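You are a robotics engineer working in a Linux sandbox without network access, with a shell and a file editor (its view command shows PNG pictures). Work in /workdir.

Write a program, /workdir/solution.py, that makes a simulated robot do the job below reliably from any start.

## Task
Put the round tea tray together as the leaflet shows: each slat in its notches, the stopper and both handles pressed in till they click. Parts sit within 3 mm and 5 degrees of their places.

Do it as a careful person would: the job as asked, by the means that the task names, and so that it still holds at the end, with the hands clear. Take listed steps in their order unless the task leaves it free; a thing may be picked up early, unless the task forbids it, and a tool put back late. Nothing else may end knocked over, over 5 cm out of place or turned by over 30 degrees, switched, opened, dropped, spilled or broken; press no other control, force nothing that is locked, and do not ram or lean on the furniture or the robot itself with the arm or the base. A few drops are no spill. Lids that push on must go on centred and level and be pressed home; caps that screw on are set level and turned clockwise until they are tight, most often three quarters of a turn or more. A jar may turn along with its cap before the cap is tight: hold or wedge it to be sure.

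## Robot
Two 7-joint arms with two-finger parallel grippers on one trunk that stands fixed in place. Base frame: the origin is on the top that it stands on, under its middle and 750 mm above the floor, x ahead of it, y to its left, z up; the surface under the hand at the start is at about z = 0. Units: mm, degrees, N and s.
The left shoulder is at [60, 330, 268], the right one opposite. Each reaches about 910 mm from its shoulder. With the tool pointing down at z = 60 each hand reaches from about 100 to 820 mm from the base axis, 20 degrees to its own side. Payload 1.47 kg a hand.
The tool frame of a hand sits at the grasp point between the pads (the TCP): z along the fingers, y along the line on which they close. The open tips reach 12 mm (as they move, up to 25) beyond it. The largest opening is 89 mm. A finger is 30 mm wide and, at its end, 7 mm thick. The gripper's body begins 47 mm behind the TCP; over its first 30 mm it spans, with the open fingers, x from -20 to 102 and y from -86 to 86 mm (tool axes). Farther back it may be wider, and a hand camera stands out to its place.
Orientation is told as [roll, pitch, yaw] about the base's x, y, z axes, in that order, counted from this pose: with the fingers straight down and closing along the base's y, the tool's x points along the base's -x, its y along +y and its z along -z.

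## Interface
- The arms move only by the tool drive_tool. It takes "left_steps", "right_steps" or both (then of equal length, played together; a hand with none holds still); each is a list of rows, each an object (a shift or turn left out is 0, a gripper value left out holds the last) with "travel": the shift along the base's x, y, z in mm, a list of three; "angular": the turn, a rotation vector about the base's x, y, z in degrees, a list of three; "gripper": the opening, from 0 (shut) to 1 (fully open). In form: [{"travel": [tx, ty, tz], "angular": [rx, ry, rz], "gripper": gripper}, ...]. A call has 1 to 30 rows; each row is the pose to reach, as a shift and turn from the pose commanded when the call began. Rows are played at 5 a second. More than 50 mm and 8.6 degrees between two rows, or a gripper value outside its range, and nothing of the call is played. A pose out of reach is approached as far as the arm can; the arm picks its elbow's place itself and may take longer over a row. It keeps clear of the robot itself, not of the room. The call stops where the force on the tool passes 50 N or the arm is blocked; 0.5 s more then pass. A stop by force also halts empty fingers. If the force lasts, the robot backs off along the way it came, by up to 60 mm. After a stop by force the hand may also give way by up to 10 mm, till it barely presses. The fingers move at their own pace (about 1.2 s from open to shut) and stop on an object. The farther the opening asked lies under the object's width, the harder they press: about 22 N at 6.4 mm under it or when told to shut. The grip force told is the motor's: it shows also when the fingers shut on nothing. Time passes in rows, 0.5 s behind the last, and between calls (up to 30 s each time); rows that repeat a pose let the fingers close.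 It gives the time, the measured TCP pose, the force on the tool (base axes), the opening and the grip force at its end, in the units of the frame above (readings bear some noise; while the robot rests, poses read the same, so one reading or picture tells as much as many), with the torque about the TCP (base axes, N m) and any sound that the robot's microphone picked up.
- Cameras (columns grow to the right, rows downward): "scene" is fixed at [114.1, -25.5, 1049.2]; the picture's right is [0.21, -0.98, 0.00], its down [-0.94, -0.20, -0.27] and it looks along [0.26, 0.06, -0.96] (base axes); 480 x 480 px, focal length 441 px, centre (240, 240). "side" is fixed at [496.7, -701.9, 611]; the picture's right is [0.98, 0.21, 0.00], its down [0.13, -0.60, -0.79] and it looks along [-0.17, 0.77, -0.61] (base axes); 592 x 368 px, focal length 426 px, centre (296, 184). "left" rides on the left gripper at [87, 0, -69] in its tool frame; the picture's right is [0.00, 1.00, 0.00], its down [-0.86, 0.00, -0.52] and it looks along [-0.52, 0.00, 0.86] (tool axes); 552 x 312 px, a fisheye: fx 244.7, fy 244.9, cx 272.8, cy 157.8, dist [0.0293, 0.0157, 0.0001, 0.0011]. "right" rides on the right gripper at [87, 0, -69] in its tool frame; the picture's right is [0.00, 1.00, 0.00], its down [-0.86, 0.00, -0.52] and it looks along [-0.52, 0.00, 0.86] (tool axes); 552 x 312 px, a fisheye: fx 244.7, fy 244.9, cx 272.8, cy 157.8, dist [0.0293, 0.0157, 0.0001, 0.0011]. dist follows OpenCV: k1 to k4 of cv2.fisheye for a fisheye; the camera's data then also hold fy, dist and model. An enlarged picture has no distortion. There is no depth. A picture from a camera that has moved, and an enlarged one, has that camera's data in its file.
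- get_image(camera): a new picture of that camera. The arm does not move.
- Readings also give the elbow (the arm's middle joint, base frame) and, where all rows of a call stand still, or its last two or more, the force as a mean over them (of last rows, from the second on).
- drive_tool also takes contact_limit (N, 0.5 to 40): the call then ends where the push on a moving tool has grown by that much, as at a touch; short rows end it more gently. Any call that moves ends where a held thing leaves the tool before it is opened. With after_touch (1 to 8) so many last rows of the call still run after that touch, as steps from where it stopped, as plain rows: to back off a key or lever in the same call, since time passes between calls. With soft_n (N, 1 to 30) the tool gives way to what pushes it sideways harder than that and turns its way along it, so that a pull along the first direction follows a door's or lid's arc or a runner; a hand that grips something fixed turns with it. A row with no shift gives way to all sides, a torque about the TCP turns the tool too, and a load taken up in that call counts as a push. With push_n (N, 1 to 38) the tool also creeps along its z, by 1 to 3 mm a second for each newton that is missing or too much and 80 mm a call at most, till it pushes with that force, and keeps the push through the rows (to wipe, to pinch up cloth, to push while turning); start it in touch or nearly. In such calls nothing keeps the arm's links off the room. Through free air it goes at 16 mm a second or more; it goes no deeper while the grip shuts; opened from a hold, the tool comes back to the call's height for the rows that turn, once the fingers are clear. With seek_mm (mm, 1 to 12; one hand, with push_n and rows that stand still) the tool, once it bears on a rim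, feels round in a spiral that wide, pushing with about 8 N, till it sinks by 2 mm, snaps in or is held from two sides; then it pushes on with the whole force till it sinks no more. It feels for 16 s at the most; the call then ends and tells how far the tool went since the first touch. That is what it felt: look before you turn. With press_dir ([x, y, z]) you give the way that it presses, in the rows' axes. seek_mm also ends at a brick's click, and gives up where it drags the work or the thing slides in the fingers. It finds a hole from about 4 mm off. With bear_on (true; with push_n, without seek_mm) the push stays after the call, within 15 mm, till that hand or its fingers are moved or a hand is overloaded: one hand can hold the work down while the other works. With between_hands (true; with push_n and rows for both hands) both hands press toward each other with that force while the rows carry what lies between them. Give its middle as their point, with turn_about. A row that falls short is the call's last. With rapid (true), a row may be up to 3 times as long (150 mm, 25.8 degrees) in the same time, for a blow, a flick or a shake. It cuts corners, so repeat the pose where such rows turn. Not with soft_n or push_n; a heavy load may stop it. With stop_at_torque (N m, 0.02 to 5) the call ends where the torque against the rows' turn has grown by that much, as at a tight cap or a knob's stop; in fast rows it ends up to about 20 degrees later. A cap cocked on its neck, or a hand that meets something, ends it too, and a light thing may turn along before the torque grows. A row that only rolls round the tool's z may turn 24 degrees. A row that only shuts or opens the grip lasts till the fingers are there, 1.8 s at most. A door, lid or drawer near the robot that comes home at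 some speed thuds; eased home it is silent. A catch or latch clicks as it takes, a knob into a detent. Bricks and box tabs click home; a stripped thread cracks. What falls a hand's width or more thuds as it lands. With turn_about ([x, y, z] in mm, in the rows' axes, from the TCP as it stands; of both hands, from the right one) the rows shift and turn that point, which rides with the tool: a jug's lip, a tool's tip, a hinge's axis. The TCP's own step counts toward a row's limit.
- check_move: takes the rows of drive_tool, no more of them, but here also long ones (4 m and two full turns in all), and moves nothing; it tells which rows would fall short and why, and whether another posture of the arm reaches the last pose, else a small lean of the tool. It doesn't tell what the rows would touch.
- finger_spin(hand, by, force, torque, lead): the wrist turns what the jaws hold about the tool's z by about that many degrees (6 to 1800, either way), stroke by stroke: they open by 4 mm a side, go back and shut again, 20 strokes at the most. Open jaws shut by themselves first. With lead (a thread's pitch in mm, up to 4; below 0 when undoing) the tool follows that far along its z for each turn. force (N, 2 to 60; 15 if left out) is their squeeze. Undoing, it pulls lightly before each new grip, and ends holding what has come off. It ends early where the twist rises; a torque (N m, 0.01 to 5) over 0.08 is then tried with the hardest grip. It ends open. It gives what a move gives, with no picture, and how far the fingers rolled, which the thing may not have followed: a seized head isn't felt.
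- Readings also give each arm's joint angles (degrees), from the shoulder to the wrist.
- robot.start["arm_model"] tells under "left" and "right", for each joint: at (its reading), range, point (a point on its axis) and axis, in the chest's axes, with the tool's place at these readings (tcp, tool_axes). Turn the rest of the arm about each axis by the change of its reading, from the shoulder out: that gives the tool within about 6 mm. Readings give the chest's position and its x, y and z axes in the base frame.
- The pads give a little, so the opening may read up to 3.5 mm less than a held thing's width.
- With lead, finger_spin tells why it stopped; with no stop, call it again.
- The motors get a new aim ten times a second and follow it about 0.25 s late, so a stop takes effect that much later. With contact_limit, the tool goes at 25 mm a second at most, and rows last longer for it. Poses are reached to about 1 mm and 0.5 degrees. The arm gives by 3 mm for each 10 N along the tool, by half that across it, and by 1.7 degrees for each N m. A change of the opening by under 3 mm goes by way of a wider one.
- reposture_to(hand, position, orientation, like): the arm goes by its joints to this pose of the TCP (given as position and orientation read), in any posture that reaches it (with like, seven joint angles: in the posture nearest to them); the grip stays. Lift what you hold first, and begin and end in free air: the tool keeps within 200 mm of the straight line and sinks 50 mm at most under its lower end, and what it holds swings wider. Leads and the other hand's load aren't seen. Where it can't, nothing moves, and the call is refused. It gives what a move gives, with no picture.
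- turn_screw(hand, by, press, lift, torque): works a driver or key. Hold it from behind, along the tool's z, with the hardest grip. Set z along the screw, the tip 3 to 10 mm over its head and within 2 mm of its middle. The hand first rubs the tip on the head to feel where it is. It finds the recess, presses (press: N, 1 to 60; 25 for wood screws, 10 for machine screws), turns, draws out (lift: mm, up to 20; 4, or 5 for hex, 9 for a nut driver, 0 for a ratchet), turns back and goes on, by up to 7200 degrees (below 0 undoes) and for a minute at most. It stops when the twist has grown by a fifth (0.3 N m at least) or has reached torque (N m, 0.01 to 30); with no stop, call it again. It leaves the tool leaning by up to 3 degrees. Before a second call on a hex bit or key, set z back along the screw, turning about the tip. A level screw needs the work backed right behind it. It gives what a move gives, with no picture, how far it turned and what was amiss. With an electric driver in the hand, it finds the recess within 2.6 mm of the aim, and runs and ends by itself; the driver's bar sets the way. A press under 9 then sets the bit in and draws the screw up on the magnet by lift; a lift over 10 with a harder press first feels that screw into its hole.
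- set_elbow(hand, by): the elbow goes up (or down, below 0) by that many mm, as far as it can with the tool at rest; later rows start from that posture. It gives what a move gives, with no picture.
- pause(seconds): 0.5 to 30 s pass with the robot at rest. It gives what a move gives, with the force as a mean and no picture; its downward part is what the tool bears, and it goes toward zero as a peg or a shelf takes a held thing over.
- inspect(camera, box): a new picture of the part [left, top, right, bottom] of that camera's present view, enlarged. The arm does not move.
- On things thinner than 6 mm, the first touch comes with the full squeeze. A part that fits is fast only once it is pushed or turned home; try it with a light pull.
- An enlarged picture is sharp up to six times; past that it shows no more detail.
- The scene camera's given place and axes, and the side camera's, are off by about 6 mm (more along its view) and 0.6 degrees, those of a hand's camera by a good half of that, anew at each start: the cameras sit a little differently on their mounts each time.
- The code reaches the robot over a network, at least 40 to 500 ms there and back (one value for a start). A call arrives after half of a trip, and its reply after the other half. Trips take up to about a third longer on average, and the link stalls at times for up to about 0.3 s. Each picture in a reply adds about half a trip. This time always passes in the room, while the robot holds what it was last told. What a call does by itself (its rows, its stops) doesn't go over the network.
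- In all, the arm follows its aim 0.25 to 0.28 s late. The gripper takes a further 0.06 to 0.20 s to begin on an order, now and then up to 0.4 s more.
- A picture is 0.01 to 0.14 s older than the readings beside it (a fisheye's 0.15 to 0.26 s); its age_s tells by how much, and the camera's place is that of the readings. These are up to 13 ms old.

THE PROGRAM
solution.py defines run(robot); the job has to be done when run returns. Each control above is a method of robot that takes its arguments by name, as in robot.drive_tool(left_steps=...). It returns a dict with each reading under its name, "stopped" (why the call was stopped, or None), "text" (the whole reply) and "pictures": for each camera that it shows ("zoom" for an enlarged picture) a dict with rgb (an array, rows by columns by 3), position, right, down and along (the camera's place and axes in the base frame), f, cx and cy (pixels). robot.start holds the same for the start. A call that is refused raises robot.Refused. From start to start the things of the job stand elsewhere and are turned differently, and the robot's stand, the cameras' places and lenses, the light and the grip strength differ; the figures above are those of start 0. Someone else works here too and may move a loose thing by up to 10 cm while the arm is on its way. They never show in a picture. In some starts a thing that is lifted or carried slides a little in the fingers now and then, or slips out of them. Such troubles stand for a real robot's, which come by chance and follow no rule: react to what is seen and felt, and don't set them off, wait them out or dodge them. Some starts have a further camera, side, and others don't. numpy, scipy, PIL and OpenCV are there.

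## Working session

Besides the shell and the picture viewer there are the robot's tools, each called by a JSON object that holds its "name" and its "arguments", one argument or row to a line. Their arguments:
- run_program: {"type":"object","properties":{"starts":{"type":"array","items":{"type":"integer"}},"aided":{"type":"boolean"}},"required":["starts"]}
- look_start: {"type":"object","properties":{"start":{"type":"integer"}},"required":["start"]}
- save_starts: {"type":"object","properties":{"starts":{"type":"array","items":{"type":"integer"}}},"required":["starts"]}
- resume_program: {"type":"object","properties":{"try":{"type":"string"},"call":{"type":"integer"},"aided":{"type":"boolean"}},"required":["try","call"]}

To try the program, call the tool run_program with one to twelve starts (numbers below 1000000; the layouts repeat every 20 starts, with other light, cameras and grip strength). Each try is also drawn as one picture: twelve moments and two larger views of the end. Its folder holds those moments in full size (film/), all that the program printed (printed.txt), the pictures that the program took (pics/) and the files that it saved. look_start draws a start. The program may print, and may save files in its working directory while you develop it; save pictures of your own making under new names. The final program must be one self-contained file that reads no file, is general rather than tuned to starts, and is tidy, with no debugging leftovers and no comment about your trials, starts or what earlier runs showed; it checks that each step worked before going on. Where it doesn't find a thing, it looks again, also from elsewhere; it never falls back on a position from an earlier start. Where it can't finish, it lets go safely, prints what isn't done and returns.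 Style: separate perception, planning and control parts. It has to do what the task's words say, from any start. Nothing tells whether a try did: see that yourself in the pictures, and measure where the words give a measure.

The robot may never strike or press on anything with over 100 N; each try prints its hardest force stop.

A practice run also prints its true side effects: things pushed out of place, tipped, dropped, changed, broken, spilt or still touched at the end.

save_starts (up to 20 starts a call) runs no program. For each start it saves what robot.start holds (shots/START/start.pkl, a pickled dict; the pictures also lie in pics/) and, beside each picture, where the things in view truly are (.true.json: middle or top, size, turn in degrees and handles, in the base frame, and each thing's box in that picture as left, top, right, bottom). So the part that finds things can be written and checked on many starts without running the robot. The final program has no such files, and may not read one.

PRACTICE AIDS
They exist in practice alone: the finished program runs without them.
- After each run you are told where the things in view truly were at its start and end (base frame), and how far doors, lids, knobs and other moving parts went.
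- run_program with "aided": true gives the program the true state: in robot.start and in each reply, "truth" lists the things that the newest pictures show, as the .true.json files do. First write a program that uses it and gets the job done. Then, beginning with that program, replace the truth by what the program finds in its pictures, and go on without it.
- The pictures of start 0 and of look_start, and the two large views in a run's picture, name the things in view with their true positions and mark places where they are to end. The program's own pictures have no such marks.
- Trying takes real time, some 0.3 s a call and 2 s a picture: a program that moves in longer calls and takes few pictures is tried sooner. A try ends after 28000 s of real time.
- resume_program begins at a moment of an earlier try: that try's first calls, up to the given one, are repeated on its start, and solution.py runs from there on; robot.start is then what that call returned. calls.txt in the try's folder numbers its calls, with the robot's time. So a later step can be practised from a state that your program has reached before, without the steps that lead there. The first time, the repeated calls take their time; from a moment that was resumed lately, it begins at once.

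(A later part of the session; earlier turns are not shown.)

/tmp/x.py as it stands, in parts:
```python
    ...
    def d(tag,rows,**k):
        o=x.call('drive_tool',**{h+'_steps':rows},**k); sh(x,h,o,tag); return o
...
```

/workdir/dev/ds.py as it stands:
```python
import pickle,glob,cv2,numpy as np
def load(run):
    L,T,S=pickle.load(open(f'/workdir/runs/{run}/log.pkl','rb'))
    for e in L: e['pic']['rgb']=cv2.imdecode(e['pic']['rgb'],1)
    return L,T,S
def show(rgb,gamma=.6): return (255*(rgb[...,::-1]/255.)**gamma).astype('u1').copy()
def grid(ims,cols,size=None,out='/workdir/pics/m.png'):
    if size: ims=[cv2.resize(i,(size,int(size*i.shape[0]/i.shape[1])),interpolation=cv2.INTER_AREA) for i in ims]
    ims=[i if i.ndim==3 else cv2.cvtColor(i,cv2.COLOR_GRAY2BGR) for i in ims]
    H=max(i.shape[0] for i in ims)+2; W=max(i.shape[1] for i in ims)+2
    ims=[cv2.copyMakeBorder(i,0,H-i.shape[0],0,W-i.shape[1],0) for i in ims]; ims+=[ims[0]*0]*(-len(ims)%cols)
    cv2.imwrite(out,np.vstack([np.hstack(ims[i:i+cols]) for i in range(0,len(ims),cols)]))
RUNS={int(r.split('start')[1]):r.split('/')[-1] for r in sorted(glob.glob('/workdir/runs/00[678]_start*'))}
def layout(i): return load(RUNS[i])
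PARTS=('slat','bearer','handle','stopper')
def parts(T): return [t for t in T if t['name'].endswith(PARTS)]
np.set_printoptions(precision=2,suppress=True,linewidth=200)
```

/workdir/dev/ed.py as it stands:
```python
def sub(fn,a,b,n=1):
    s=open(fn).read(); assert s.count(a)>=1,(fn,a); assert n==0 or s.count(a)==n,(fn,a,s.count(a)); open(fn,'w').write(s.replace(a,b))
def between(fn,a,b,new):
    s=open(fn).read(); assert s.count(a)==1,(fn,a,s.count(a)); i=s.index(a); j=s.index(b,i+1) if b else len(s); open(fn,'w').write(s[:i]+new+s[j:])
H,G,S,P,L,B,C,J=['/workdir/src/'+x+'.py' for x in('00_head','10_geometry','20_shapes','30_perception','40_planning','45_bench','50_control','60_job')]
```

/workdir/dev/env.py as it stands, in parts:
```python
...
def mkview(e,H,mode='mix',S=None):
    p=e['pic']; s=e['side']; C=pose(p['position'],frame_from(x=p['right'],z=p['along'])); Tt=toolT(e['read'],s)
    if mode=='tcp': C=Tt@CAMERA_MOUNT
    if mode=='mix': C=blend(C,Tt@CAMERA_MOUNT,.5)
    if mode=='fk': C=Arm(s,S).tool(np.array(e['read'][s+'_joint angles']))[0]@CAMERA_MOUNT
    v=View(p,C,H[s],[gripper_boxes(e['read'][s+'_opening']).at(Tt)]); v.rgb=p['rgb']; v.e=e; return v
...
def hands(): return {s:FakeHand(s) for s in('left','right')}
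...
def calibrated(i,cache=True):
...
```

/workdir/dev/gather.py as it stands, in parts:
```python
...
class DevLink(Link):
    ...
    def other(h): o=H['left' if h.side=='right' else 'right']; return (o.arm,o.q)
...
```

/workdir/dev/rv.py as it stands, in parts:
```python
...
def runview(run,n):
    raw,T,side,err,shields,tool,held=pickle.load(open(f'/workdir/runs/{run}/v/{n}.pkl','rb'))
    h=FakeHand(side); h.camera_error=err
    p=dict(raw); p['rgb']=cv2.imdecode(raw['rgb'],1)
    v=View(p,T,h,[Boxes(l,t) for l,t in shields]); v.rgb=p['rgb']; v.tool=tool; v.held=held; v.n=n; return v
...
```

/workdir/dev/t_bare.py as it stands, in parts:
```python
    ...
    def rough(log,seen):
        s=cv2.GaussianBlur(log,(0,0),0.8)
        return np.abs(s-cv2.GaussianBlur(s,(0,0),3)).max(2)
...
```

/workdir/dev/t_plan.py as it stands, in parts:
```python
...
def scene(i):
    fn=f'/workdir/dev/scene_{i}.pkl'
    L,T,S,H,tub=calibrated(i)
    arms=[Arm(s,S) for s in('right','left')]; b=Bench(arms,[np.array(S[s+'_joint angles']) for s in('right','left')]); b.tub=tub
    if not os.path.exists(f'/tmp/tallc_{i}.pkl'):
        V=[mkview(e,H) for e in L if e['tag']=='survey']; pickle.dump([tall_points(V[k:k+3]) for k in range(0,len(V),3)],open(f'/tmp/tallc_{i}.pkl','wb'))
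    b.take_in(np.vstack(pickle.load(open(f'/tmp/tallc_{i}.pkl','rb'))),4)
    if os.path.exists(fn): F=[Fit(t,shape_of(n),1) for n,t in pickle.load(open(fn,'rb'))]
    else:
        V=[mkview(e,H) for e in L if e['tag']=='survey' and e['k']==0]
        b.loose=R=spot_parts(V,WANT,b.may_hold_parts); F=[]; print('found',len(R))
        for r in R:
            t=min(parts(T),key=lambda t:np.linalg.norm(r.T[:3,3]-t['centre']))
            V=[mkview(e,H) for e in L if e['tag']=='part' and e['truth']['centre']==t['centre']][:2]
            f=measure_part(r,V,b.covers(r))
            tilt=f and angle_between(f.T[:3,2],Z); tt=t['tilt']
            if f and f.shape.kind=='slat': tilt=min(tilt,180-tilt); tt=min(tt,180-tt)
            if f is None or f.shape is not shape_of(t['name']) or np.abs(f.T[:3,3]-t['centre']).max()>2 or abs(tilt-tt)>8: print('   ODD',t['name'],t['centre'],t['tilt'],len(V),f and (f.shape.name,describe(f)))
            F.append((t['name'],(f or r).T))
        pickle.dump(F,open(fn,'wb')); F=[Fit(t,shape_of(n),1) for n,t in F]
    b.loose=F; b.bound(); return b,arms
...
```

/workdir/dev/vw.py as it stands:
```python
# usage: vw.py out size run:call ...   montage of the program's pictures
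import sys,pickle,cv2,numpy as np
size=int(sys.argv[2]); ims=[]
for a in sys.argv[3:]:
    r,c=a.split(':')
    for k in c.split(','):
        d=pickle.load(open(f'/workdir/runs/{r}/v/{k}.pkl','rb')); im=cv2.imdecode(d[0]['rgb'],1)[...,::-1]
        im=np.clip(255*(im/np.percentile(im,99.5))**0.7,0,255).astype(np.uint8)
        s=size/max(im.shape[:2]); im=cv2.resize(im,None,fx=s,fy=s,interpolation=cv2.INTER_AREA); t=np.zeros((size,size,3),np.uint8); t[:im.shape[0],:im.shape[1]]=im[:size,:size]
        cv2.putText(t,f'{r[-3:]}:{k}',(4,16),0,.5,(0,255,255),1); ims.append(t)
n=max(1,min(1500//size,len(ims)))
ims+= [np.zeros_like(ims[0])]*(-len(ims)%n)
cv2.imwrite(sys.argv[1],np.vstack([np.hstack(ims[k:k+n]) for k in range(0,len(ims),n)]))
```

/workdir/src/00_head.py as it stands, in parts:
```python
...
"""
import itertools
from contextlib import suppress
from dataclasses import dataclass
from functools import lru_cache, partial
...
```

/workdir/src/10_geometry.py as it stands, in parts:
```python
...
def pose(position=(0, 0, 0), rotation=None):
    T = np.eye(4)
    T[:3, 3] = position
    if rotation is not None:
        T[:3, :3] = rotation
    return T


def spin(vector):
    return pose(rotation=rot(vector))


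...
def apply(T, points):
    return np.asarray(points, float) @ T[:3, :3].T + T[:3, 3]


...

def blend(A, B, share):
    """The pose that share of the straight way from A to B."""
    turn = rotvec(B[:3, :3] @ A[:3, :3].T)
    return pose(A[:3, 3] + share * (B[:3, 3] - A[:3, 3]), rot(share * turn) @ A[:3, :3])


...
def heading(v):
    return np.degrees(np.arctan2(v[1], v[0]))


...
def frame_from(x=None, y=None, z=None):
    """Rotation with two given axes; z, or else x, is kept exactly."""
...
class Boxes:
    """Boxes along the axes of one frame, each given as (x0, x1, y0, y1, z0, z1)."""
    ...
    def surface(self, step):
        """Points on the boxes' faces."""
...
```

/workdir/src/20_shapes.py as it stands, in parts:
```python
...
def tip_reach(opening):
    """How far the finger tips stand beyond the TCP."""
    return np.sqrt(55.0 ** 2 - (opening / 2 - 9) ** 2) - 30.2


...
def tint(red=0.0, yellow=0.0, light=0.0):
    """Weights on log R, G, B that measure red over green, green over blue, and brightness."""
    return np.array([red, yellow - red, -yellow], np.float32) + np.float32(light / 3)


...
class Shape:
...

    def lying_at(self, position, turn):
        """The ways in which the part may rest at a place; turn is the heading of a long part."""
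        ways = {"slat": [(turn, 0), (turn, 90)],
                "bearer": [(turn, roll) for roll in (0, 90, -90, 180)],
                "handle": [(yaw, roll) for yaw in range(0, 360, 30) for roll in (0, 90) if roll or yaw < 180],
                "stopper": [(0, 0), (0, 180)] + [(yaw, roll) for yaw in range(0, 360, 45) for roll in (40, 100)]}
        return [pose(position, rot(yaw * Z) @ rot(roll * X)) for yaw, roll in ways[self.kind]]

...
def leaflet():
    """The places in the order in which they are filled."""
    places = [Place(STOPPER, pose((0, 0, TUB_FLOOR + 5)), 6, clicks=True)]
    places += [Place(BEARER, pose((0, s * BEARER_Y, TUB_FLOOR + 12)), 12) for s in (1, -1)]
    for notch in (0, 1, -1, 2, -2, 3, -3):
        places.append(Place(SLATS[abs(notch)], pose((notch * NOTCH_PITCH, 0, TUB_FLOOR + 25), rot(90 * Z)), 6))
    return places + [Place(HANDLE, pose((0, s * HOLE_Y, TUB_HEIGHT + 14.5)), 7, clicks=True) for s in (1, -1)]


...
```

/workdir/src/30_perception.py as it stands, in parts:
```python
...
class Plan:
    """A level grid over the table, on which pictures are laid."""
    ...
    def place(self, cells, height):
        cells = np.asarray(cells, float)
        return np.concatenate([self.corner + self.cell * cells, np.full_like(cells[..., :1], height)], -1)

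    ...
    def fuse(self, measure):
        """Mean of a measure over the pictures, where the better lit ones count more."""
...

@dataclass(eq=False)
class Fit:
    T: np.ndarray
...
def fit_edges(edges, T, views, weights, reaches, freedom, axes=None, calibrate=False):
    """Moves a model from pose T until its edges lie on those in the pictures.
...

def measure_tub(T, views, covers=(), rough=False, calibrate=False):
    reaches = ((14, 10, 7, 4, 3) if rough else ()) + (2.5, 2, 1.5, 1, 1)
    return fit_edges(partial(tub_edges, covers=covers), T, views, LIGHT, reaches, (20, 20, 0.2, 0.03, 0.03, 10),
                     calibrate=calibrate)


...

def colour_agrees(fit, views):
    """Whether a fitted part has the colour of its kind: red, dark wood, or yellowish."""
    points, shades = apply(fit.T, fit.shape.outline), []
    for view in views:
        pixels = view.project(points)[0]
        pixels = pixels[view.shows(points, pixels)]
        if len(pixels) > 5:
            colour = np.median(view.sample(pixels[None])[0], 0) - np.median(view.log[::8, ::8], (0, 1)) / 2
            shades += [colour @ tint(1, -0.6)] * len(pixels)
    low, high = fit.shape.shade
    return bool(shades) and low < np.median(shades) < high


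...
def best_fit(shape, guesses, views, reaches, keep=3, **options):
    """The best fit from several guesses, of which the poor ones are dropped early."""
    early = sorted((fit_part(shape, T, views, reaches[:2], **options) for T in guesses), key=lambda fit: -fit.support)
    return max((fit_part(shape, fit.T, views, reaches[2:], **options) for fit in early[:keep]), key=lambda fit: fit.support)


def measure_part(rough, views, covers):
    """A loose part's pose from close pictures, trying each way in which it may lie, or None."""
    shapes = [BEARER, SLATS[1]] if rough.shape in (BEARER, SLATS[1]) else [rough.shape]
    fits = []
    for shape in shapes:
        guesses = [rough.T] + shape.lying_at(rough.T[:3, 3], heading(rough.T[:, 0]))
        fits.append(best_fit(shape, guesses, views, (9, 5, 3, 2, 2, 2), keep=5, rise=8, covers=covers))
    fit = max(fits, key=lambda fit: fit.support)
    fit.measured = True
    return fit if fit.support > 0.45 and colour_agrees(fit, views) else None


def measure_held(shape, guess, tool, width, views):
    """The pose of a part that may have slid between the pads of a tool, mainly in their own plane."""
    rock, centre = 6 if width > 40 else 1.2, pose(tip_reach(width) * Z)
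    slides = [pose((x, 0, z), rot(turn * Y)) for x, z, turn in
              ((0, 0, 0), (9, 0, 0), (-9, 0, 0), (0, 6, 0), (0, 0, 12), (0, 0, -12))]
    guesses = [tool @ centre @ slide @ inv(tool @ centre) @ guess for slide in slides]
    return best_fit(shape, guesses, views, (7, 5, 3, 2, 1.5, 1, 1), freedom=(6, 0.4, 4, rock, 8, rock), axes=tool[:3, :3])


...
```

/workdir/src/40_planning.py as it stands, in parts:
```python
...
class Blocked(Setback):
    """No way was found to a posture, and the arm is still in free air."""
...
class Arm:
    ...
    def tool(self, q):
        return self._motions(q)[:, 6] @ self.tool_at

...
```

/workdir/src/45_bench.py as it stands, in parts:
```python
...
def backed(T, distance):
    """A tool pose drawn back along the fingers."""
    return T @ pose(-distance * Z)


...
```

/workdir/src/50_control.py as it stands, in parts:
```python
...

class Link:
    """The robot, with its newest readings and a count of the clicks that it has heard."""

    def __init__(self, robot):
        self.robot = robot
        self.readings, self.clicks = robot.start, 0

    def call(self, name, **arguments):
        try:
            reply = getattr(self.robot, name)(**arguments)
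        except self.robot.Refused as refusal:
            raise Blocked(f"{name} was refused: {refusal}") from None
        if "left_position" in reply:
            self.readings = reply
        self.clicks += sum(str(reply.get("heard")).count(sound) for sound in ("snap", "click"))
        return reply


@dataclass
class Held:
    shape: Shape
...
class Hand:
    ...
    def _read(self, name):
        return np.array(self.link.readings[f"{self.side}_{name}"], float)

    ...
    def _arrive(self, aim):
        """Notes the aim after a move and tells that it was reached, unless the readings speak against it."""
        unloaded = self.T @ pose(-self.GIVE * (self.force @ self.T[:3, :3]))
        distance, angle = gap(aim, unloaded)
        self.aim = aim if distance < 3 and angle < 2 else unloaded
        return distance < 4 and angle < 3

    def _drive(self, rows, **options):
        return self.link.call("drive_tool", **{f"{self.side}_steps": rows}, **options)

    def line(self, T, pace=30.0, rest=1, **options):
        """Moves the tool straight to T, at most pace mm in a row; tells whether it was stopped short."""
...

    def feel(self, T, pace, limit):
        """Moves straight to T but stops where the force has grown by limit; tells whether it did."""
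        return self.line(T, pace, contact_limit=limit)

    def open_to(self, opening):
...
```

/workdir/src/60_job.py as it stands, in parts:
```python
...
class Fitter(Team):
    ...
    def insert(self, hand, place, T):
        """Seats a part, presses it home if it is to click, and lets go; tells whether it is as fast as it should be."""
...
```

```bash
cd /workdir; python dev/vw.py /tmp/a.png 500 014_start214:139,141,144; python - <<'E'
import sys; sys.path.insert(0,'dev')
from ds import *
L,T,S=layout(14)
for t in T:
    if 'bearer' in t['name']: print(t)
L,T,S=layout(0)
for t in T:
    if 'bearer' in t['name']: print(t)
E
```

```text
{'name': 'notched bearer', 'centre': [267.0, -111.0, 21.0], 'size': [158.0, 8.0, 24.0], 'yaw': 8.0, 'tilt': 0, 'foot_top_z': [9.0, 33.0]}
{'name': 'notched bearer', 'centre': [252.0, -156.0, 20.0], 'size': [158.0, 8.0, 24.0], 'yaw': 0.0, 'tilt': 0, 'foot_top_z': [8.0, 32.0]}
{'name': 'bearer board', 'centre': [252.0, -182.0, 9.0], 'size': [160.0, 190.0, 19.0], 'yaw': -90.0, 'tilt': 0, 'foot_top_z': [0.0, 19.0]}
{'name': 'notched bearer', 'centre': [287.0, -140.0, 12.0], 'size': [158.0, 8.0, 24.0], 'yaw': -179.0, 'tilt': 0, 'foot_top_z': [0.0, 24.0]}
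{'name': 'notched bearer', 'centre': [302.0, -206.0, 20.0], 'size': [158.0, 8.0, 24.0], 'yaw': 0.0, 'tilt': 0, 'foot_top_z': [8.0, 32.0]}
{'name': 'bearer board', 'centre': [302.0, -232.0, 9.0], 'size': [160.0, 190.0, 19.0], 'yaw': -90.0, 'tilt': 0, 'foot_top_z': [0.0, 19.0]}
```

View /tmp/a.png

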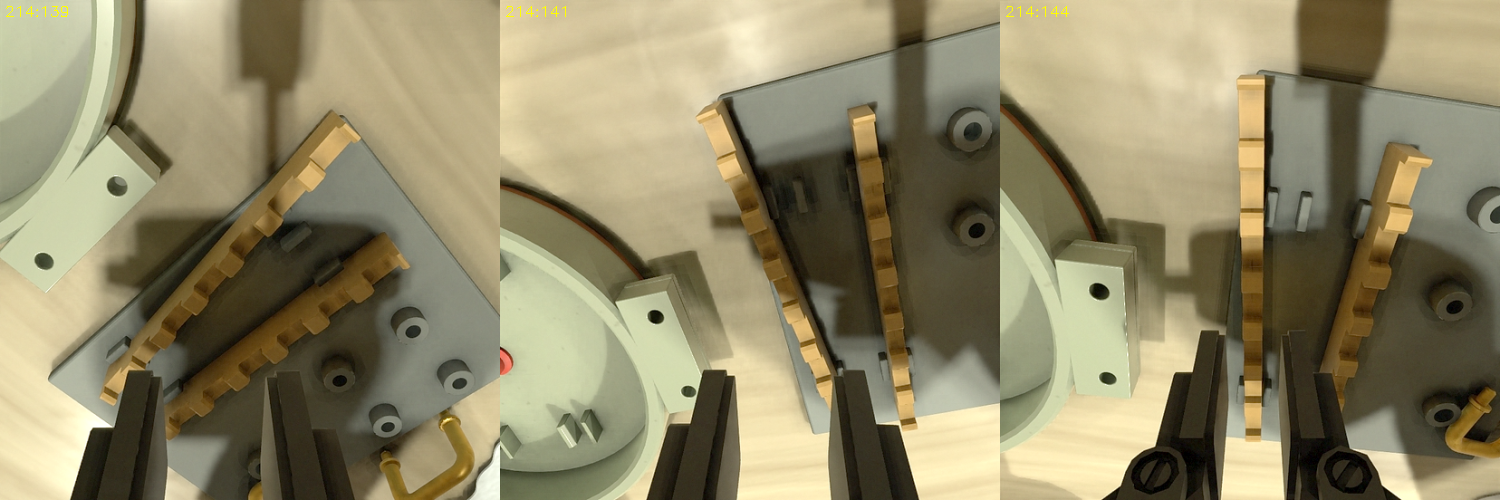

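```bash
cd /workdir; cat > /tmp/e1.py <<'E'
import sys; sys.path.insert(0,'/workdir/dev')
from ed import *
sub(H,'import itertools\n','import itertools\nimport re\n')
sub(G,'''def blend(A, B, share):''','''def swung(T, point, turn):
    """T turned about a point."""
    return pose(point) @ spin(turn) @ pose(-point) @ T


def blend(A, B, share):''')
sub(S,'TUB_HEIGHT + 14.5)), 7,','TUB_HEIGHT + 13.3)), 8,')

# ---- control
between(C,'class Link:','@dataclass\nclass Held','''class Link:
    """The robot, with its newest readings and what it has heard."""

    def __init__(self, robot):
        self.robot, self.readings = robot, robot.start
        self.latched = None     # true after the click of a snap fit, false after one has popped open

    def call(self, name, **arguments):
        try:
            reply = getattr(self.robot, name)(**arguments)
        except self.robot.Refused as refusal:
            raise Blocked(f"{name} was refused: {refusal}") from None
        if "left_position" in reply:
            self.readings = reply
        for sound in re.findall("snap|click|pop", str(reply.get("heard"))):
            self.latched = sound != "pop"
        return reply


''')
sub(C,'''    def feel(self, T, pace, limit):
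        """Moves straight to T but stops where the force has grown by limit; tells whether it did."""
        return self.line(T, pace, contact_limit=limit)
''','''    def feel(self, T, pace, limit, rest=1):
        """Moves straight to T but stops where the force has grown by limit; tells whether it did."""
        return self.line(T, pace, rest, contact_limit=limit)

    def seek(self):
        """Presses down and feels round in a spiral for a hole."""
        self._drive([{}] * 3, push_n=9, seek_mm=4, press_dir=[0, 0, -1])
        self._arrive(self.T)

    def wipe(self, way):
        """Moves a level way while pressing down lightly."""
        self._drive([{"travel": (share * way).tolist()} for share in np.linspace(0, 1, 12)], push_n=4)
        self._arrive(self.T)

    def burdened(self):
        """Whether more than a part hangs on the tool."""
        if self.force[2] < -0.9:
            self.link.call("pause", seconds=1.5)
        return self.force[2] < -1.3

    def touched(self):
        """Points on what a finger has come down on; the torque under a light push tells which finger it is."""
        T, tip = self.T, tip_reach(self.opening)
        self.line(backed(self.aim, -2.2), 1, rest=5)
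        force, torque = self.force @ T[:3, :3], 1000 * self._read("wrist_torque") @ T[:3, :3]
        inner, outer = np.sign(-torque[0] - tip * force[1]) * (self.opening / 2 + np.array([2, 12]))
        return Boxes([-HALF_FINGER, HALF_FINGER, inner, outer, tip, tip], T).surface(0.7)
''')

# ---- perception
sub(P,'''def measure_tub(T, views, covers=(), rough=False, calibrate=False):
    reaches = ((14, 10, 7, 4, 3) if rough else ()) + (2.5, 2, 1.5, 1, 1)
    return fit_edges(partial(tub_edges, covers=covers), T, views, LIGHT, reaches, (20, 20, 0.2, 0.03, 0.03, 10),
                     calibrate=calibrate)
''','''def measure_tub(T, views, covers=(), rough=False, turn=10.0, calibrate=False):
    """The tub's pose from a guess at it, which may be rough, and off by about turn degrees."""
    reaches = ((14, 10, 7, 4, 3) if rough else ()) + (2.5, 2, 1.5, 1, 1)
    freedom = (20, 20, 0.2, 0.03, 0.03, turn)
    return fit_edges(partial(tub_edges, covers=covers), T, views, LIGHT, reaches, freedom, calibrate=calibrate)
''')
sub(P,'def colour_agrees(fit, views):','def colour_agrees(fit, views, slack=0.0):')
sub(P,'return bool(shades) and low < np.median(shades) < high','return bool(shades) and low - slack < np.median(shades) < high + slack')
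between(P,'def measure_part(','def measure_held(','''def measure_part(rough, views, covers, shapes):
    """A loose part's pose from close pictures, or None. Each way in which it may lie is tried,
    and for a long part each long one among the shapes, laid from either end."""
    fits = []
    for shape in filter(rough.shape.resembles, dict.fromkeys(shapes)):
        excess = (shape.size[0] - rough.shape.size[0]) / 2
        guesses = [rough.T] * (shape is rough.shape)
        for x in (excess, -excess) if abs(excess) > 2 else (0,):
            guesses += shape.lying_at(apply(rough.T, x * X), heading(rough.T[:, 0]))
        fit = best_fit(shape, guesses, views, (9, 5, 3, 2, 2, 2), keep=5 if shape is rough.shape else 2, rise=8,
                       covers=covers)
        if fit.support > 0.45 and colour_agrees(fit, views, 0.07 * (fit.support > 0.65)):
            fits.append(fit)
    fit = max(fits, key=lambda fit: fit.support, default=None)
    if fit:
        fit.measured = True
        if fit.shape is STOPPER:
            fit.T = pose(fit.T[:3, 3], frame_from(x=Z + 0.2 * X, z=fit.T[:3, 2]))
    return fit


''')
sub(S,'''    def lying_at(self''','''    def resembles(self, other):
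        return other is self or (self.long and other.long)

    def lying_at(self''')
E
python /tmp/e1.py; cat dev/t_shade.py | head -30; cat dev/ds.py | head -50
```

```text
from rv import *
import glob
by={p.shape.name:p.shape for p in leaflet()}
def stats(fit,views):
    points=apply(fit.T,fit.shape.outline); A=[];B=[];C=[]
    for view in views:
        px=view.project(points)[0]; px=px[view.shows(points,px)]
        if len(px)>5:
            c=view.sample(px[None])[0]; m=np.median(view.log[::8,::8],(0,1))
            A+=[(np.median(c,0)-m/2)@tint(1,-.6)]*len(px)
            l=c@LIGHT; hi=c[l>=np.median(l)]
            B.append((np.median(hi,0)-m/2)@tint(1,-.6)); C.append((np.median(hi,0)-m/2)@tint(1,-.4))
    return np.median(A),np.mean(B),np.mean(C)
R={}
for d in sorted(glob.glob('/workdir/runs/01[14]_*')):
    run=d.split('/')[-1]
    for name,ns,sh,T in fits(run):
        if name=='measure_part':
            f=Fit(T,by[sh]); R.setdefault('dark' if 'dark' in sh else 'pale' if f.shape.long else sh,[]).append(stats(f,[runview(run,n) for n in ns]))
for i in range(20):
    L,T,S,H,tub=calibrated(i)
    for n,t in pickle.load(open(f'scene_{i}.pkl','rb')):
        f=Fit(t,shape_of(n)); tt=min(parts(T),key=lambda u:np.linalg.norm(t[:3,3]-u['centre']))
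        V=[mkview(e,H) for e in L if e['tag']=='part' and e['truth']['centre']==tt['centre']][:2]
        sh=f.shape.name
        if V: R.setdefault('dark' if 'dark' in sh else 'pale' if f.shape.long else sh,[]).append(stats(f,V))
for k,v in R.items():
    v=np.array(v); print(k,len(v))
    for c in v.T: print('   ',np.nanpercentile(c,[0,2,10,50,90,98,100]).round(3))
import pickle,glob,cv2,numpy as np
def load(run):
    L,T,S=pickle.load(open(f'/workdir/runs/{run}/log.pkl','rb'))
    for e in L: e['pic']['rgb']=cv2.imdecode(e['pic']['rgb'],1)
    return L,T,S
def show(rgb,gamma=.6): return (255*(rgb[...,::-1]/255.)**gamma).astype('u1').copy()
def grid(ims,cols,size=None,out='/workdir/pics/m.png'):
    if size: ims=[cv2.resize(i,(size,int(size*i.shape[0]/i.shape[1])),interpolation=cv2.INTER_AREA) for i in ims]
    ims=[i if i.ndim==3 else cv2.cvtColor(i,cv2.COLOR_GRAY2BGR) for i in ims]
    H=max(i.shape[0] for i in ims)+2; W=max(i.shape[1] for i in ims)+2
    ims=[cv2.copyMakeBorder(i,0,H-i.shape[0],0,W-i.shape[1],0) for i in ims]; ims+=[ims[0]*0]*(-len(ims)%cols)
    cv2.imwrite(out,np.vstack([np.hstack(ims[i:i+cols]) for i in range(0,len(ims),cols)]))
RUNS={int(r.split('start')[1]):r.split('/')[-1] for r in sorted(glob.glob('/workdir/runs/00[678]_start*'))}
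def layout(i): return load(RUNS[i])
PARTS=('slat','bearer','handle','stopper')
def parts(T): return [t for t in T if t['name'].endswith(PARTS)]
np.set_printoptions(precision=2,suppress=True,linewidth=200)
```

```bash
cd /workdir; sed -i 's/inner, outer = np.sign(-torque\[0\] - tip \* force\[1\]) \* (self.opening \/ 2 + np.array(\[2, 12\]))/inner, outer = np.copysign(self.opening \/ 2 + np.array([2, 12]), -torque[0] - tip * force[1])/' src/50_control.py; grep -n "spot_tub" runs/014*/log.txt | awk -F: '$2>100' | cut -c1-150 | head -40
```

```text
runs/014_start203/log.txt:656: spot_tub [392, 394, 396, 399, 401, 403] None 0.4s
runs/014_start203/log.txt:672: spot_tub [406, 408, 410, 413, 415, 417] None 0.2s
runs/014_start203/log.txt:688: spot_tub [420, 422, 424, 427, 429, 431] None 0.3s
runs/014_start205/log.txt:706: spot_tub [436, 438, 440, 443, 445, 447] None 0.3s
runs/014_start205/log.txt:722: spot_tub [450, 452, 454, 457, 459, 461] None 0.4s
runs/014_start205/log.txt:738: spot_tub [464, 466, 468, 471, 473, 475] None 0.4s
runs/014_start207/log.txt:745: spot_tub [457, 459, 461, 464, 466, 468] None 0.3s
runs/014_start207/log.txt:761: spot_tub [471, 473, 475, 478, 480, 482] None 0.4s
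runs/014_start207/log.txt:777: spot_tub [485, 487, 489, 492, 494, 496] None 0.3s
runs/014_start210/log.txt:531: spot_tub [313, 315, 317, 320, 322, 324] None 0.3s
runs/014_start210/log.txt:547: spot_tub [327, 329, 331, 334, 336, 338] None 0.2s
runs/014_start210/log.txt:563: spot_tub [341, 343, 345, 348, 350, 352] None 0.4s
```

```bash
cd /workdir/dev; cat > t_ring.py <<'E'
from rv import *
def green(log, seen):
    lit = seen & (log @ LIGHT > np.median((log @ LIGHT)[seen]) - 0.3)
    red, yellow = (v - np.median(v[lit]) for v in (log @ tint(red=1), log @ tint(yellow=1)))
    return (red < -0.06) & (yellow > -0.13)
sets=[('014_start203',[392, 394, 396, 399, 401, 403]),('014_start205',[436, 438, 440, 443, 445, 447]),('014_start207',[457, 459, 461, 464, 466, 468]),('014_start210',[313, 315, 317, 320, 322, 324])]
ims=[]
def test(V,tub,tag):
    plan=Plan(V,TUB_HEIGHT-4); mask=plan.fuse(green)
    x,y=np.indices((121,121))*2-120; r=np.hypot(x,y); out=[]
    for lo,hi,inn in ((0,118,0),(84,112,0),(84,112,.3)):
        a=(r<95)&(r>=lo); b=(r>97)&(r<hi); d=r<95
        m=cv2.filter2D(mask,-1,np.float32((1-inn)*a/a.sum()+inn*d/d.sum()-b/b.sum()),borderType=cv2.BORDER_CONSTANT)
        c=plan.place(np.unravel_index(m.argmax(),m.shape),0); far=np.linalg.norm(plan.points[...,:2]-tub[:2],axis=2)>40
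        out.append('%.2f/%.2f %4.1f'%(m.max(),m[far].max(),np.linalg.norm(c[:2]-tub[:2])))
    print(tag,*out,sep=' | '); return mask
for run,ns in sets:
    tub=[T for n,v,s,T in fits(run) if n=='measure_tub'][2][:3,3]
    ims.append(cv2.resize(test([runview(run,n) for n in ns],tub,run),None,fx=1,fy=1))
for i in range(20):
    L,T,S,H,tub=calibrated(i); test([mkview(e,hands()) for e in L if e['tag']=='survey' and e['k']==0],tub[:3,3],i)
grid([np.uint8(255*m.clip(0,1)) for m in ims],2,out='/tmp/a.png')
E
python t_ring.py
```

```text
014_start203 | 0.11/0.08  2.1 | 0.69/0.09  2.1 | 0.51/0.08  2.1
014_start205 | 0.12/0.11  2.5 | 0.72/0.13  2.5 | 0.54/0.11  2.5
014_start207 | 0.15/0.11  0.5 | 0.72/0.13  1.6 | 0.55/0.11  1.6
014_start210 | 0.13/0.13 77.4 | 0.71/0.12  0.2 | 0.52/0.11  0.2
0 | 0.77/0.46  1.8 | 0.66/0.20  0.3 | 0.68/0.27  0.3
1 | 0.80/0.46  0.2 | 0.75/0.20  1.9 | 0.76/0.26  1.9
2 | 0.79/0.44  1.6 | 0.74/0.20  0.4 | 0.75/0.26  0.4
3 | 0.80/0.48  2.2 | 0.76/0.21  2.2 | 0.76/0.28  2.2
4 | 0.80/0.46  0.5 | 0.76/0.20  2.3 | 0.77/0.26  2.3
5 | 0.77/0.48  1.6 | 0.69/0.23  1.6 | 0.71/0.29  1.6
6 | 0.76/0.46  8.1 | 0.72/0.22  8.1 | 0.72/0.28  8.1
7 | 0.79/0.47  2.9 | 0.74/0.20  2.1 | 0.75/0.26  2.1
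8 | 0.79/0.48  4.6 | 0.74/0.20  4.6 | 0.75/0.26  4.6
9 | 0.74/0.47  4.4 | 0.63/0.23  3.8 | 0.65/0.29  3.8
10 | 0.77/0.46  2.9 | 0.71/0.19  2.1 | 0.72/0.25  2.1
11 | 0.80/0.45  3.1 | 0.70/0.20  3.1 | 0.72/0.26  3.1
12 | 0.79/0.45  2.8 | 0.68/0.21  2.1 | 0.71/0.26  2.1
13 | 0.80/0.46  0.3 | 0.73/0.21  1.7 | 0.74/0.27  1.7
14 | 0.78/0.45  4.4 | 0.67/0.18  4.4 | 0.69/0.25  4.4
15 | 0.71/0.48  6.6 | 0.54/0.24  3.9 | 0.58/0.29  5.8
16 | 0.80/0.45  2.2 | 0.73/0.21  2.2 | 0.75/0.27  2.2
17 | 0.78/0.46  0.5 | 0.70/0.21  0.5 | 0.71/0.27  1.5
18 | 0.78/0.49  3.6 | 0.71/0.22  3.6 | 0.73/0.29  3.6
19 | 0.78/0.47  2.7 | 0.70/0.19  2.7 | 0.72/0.26  2.7
```

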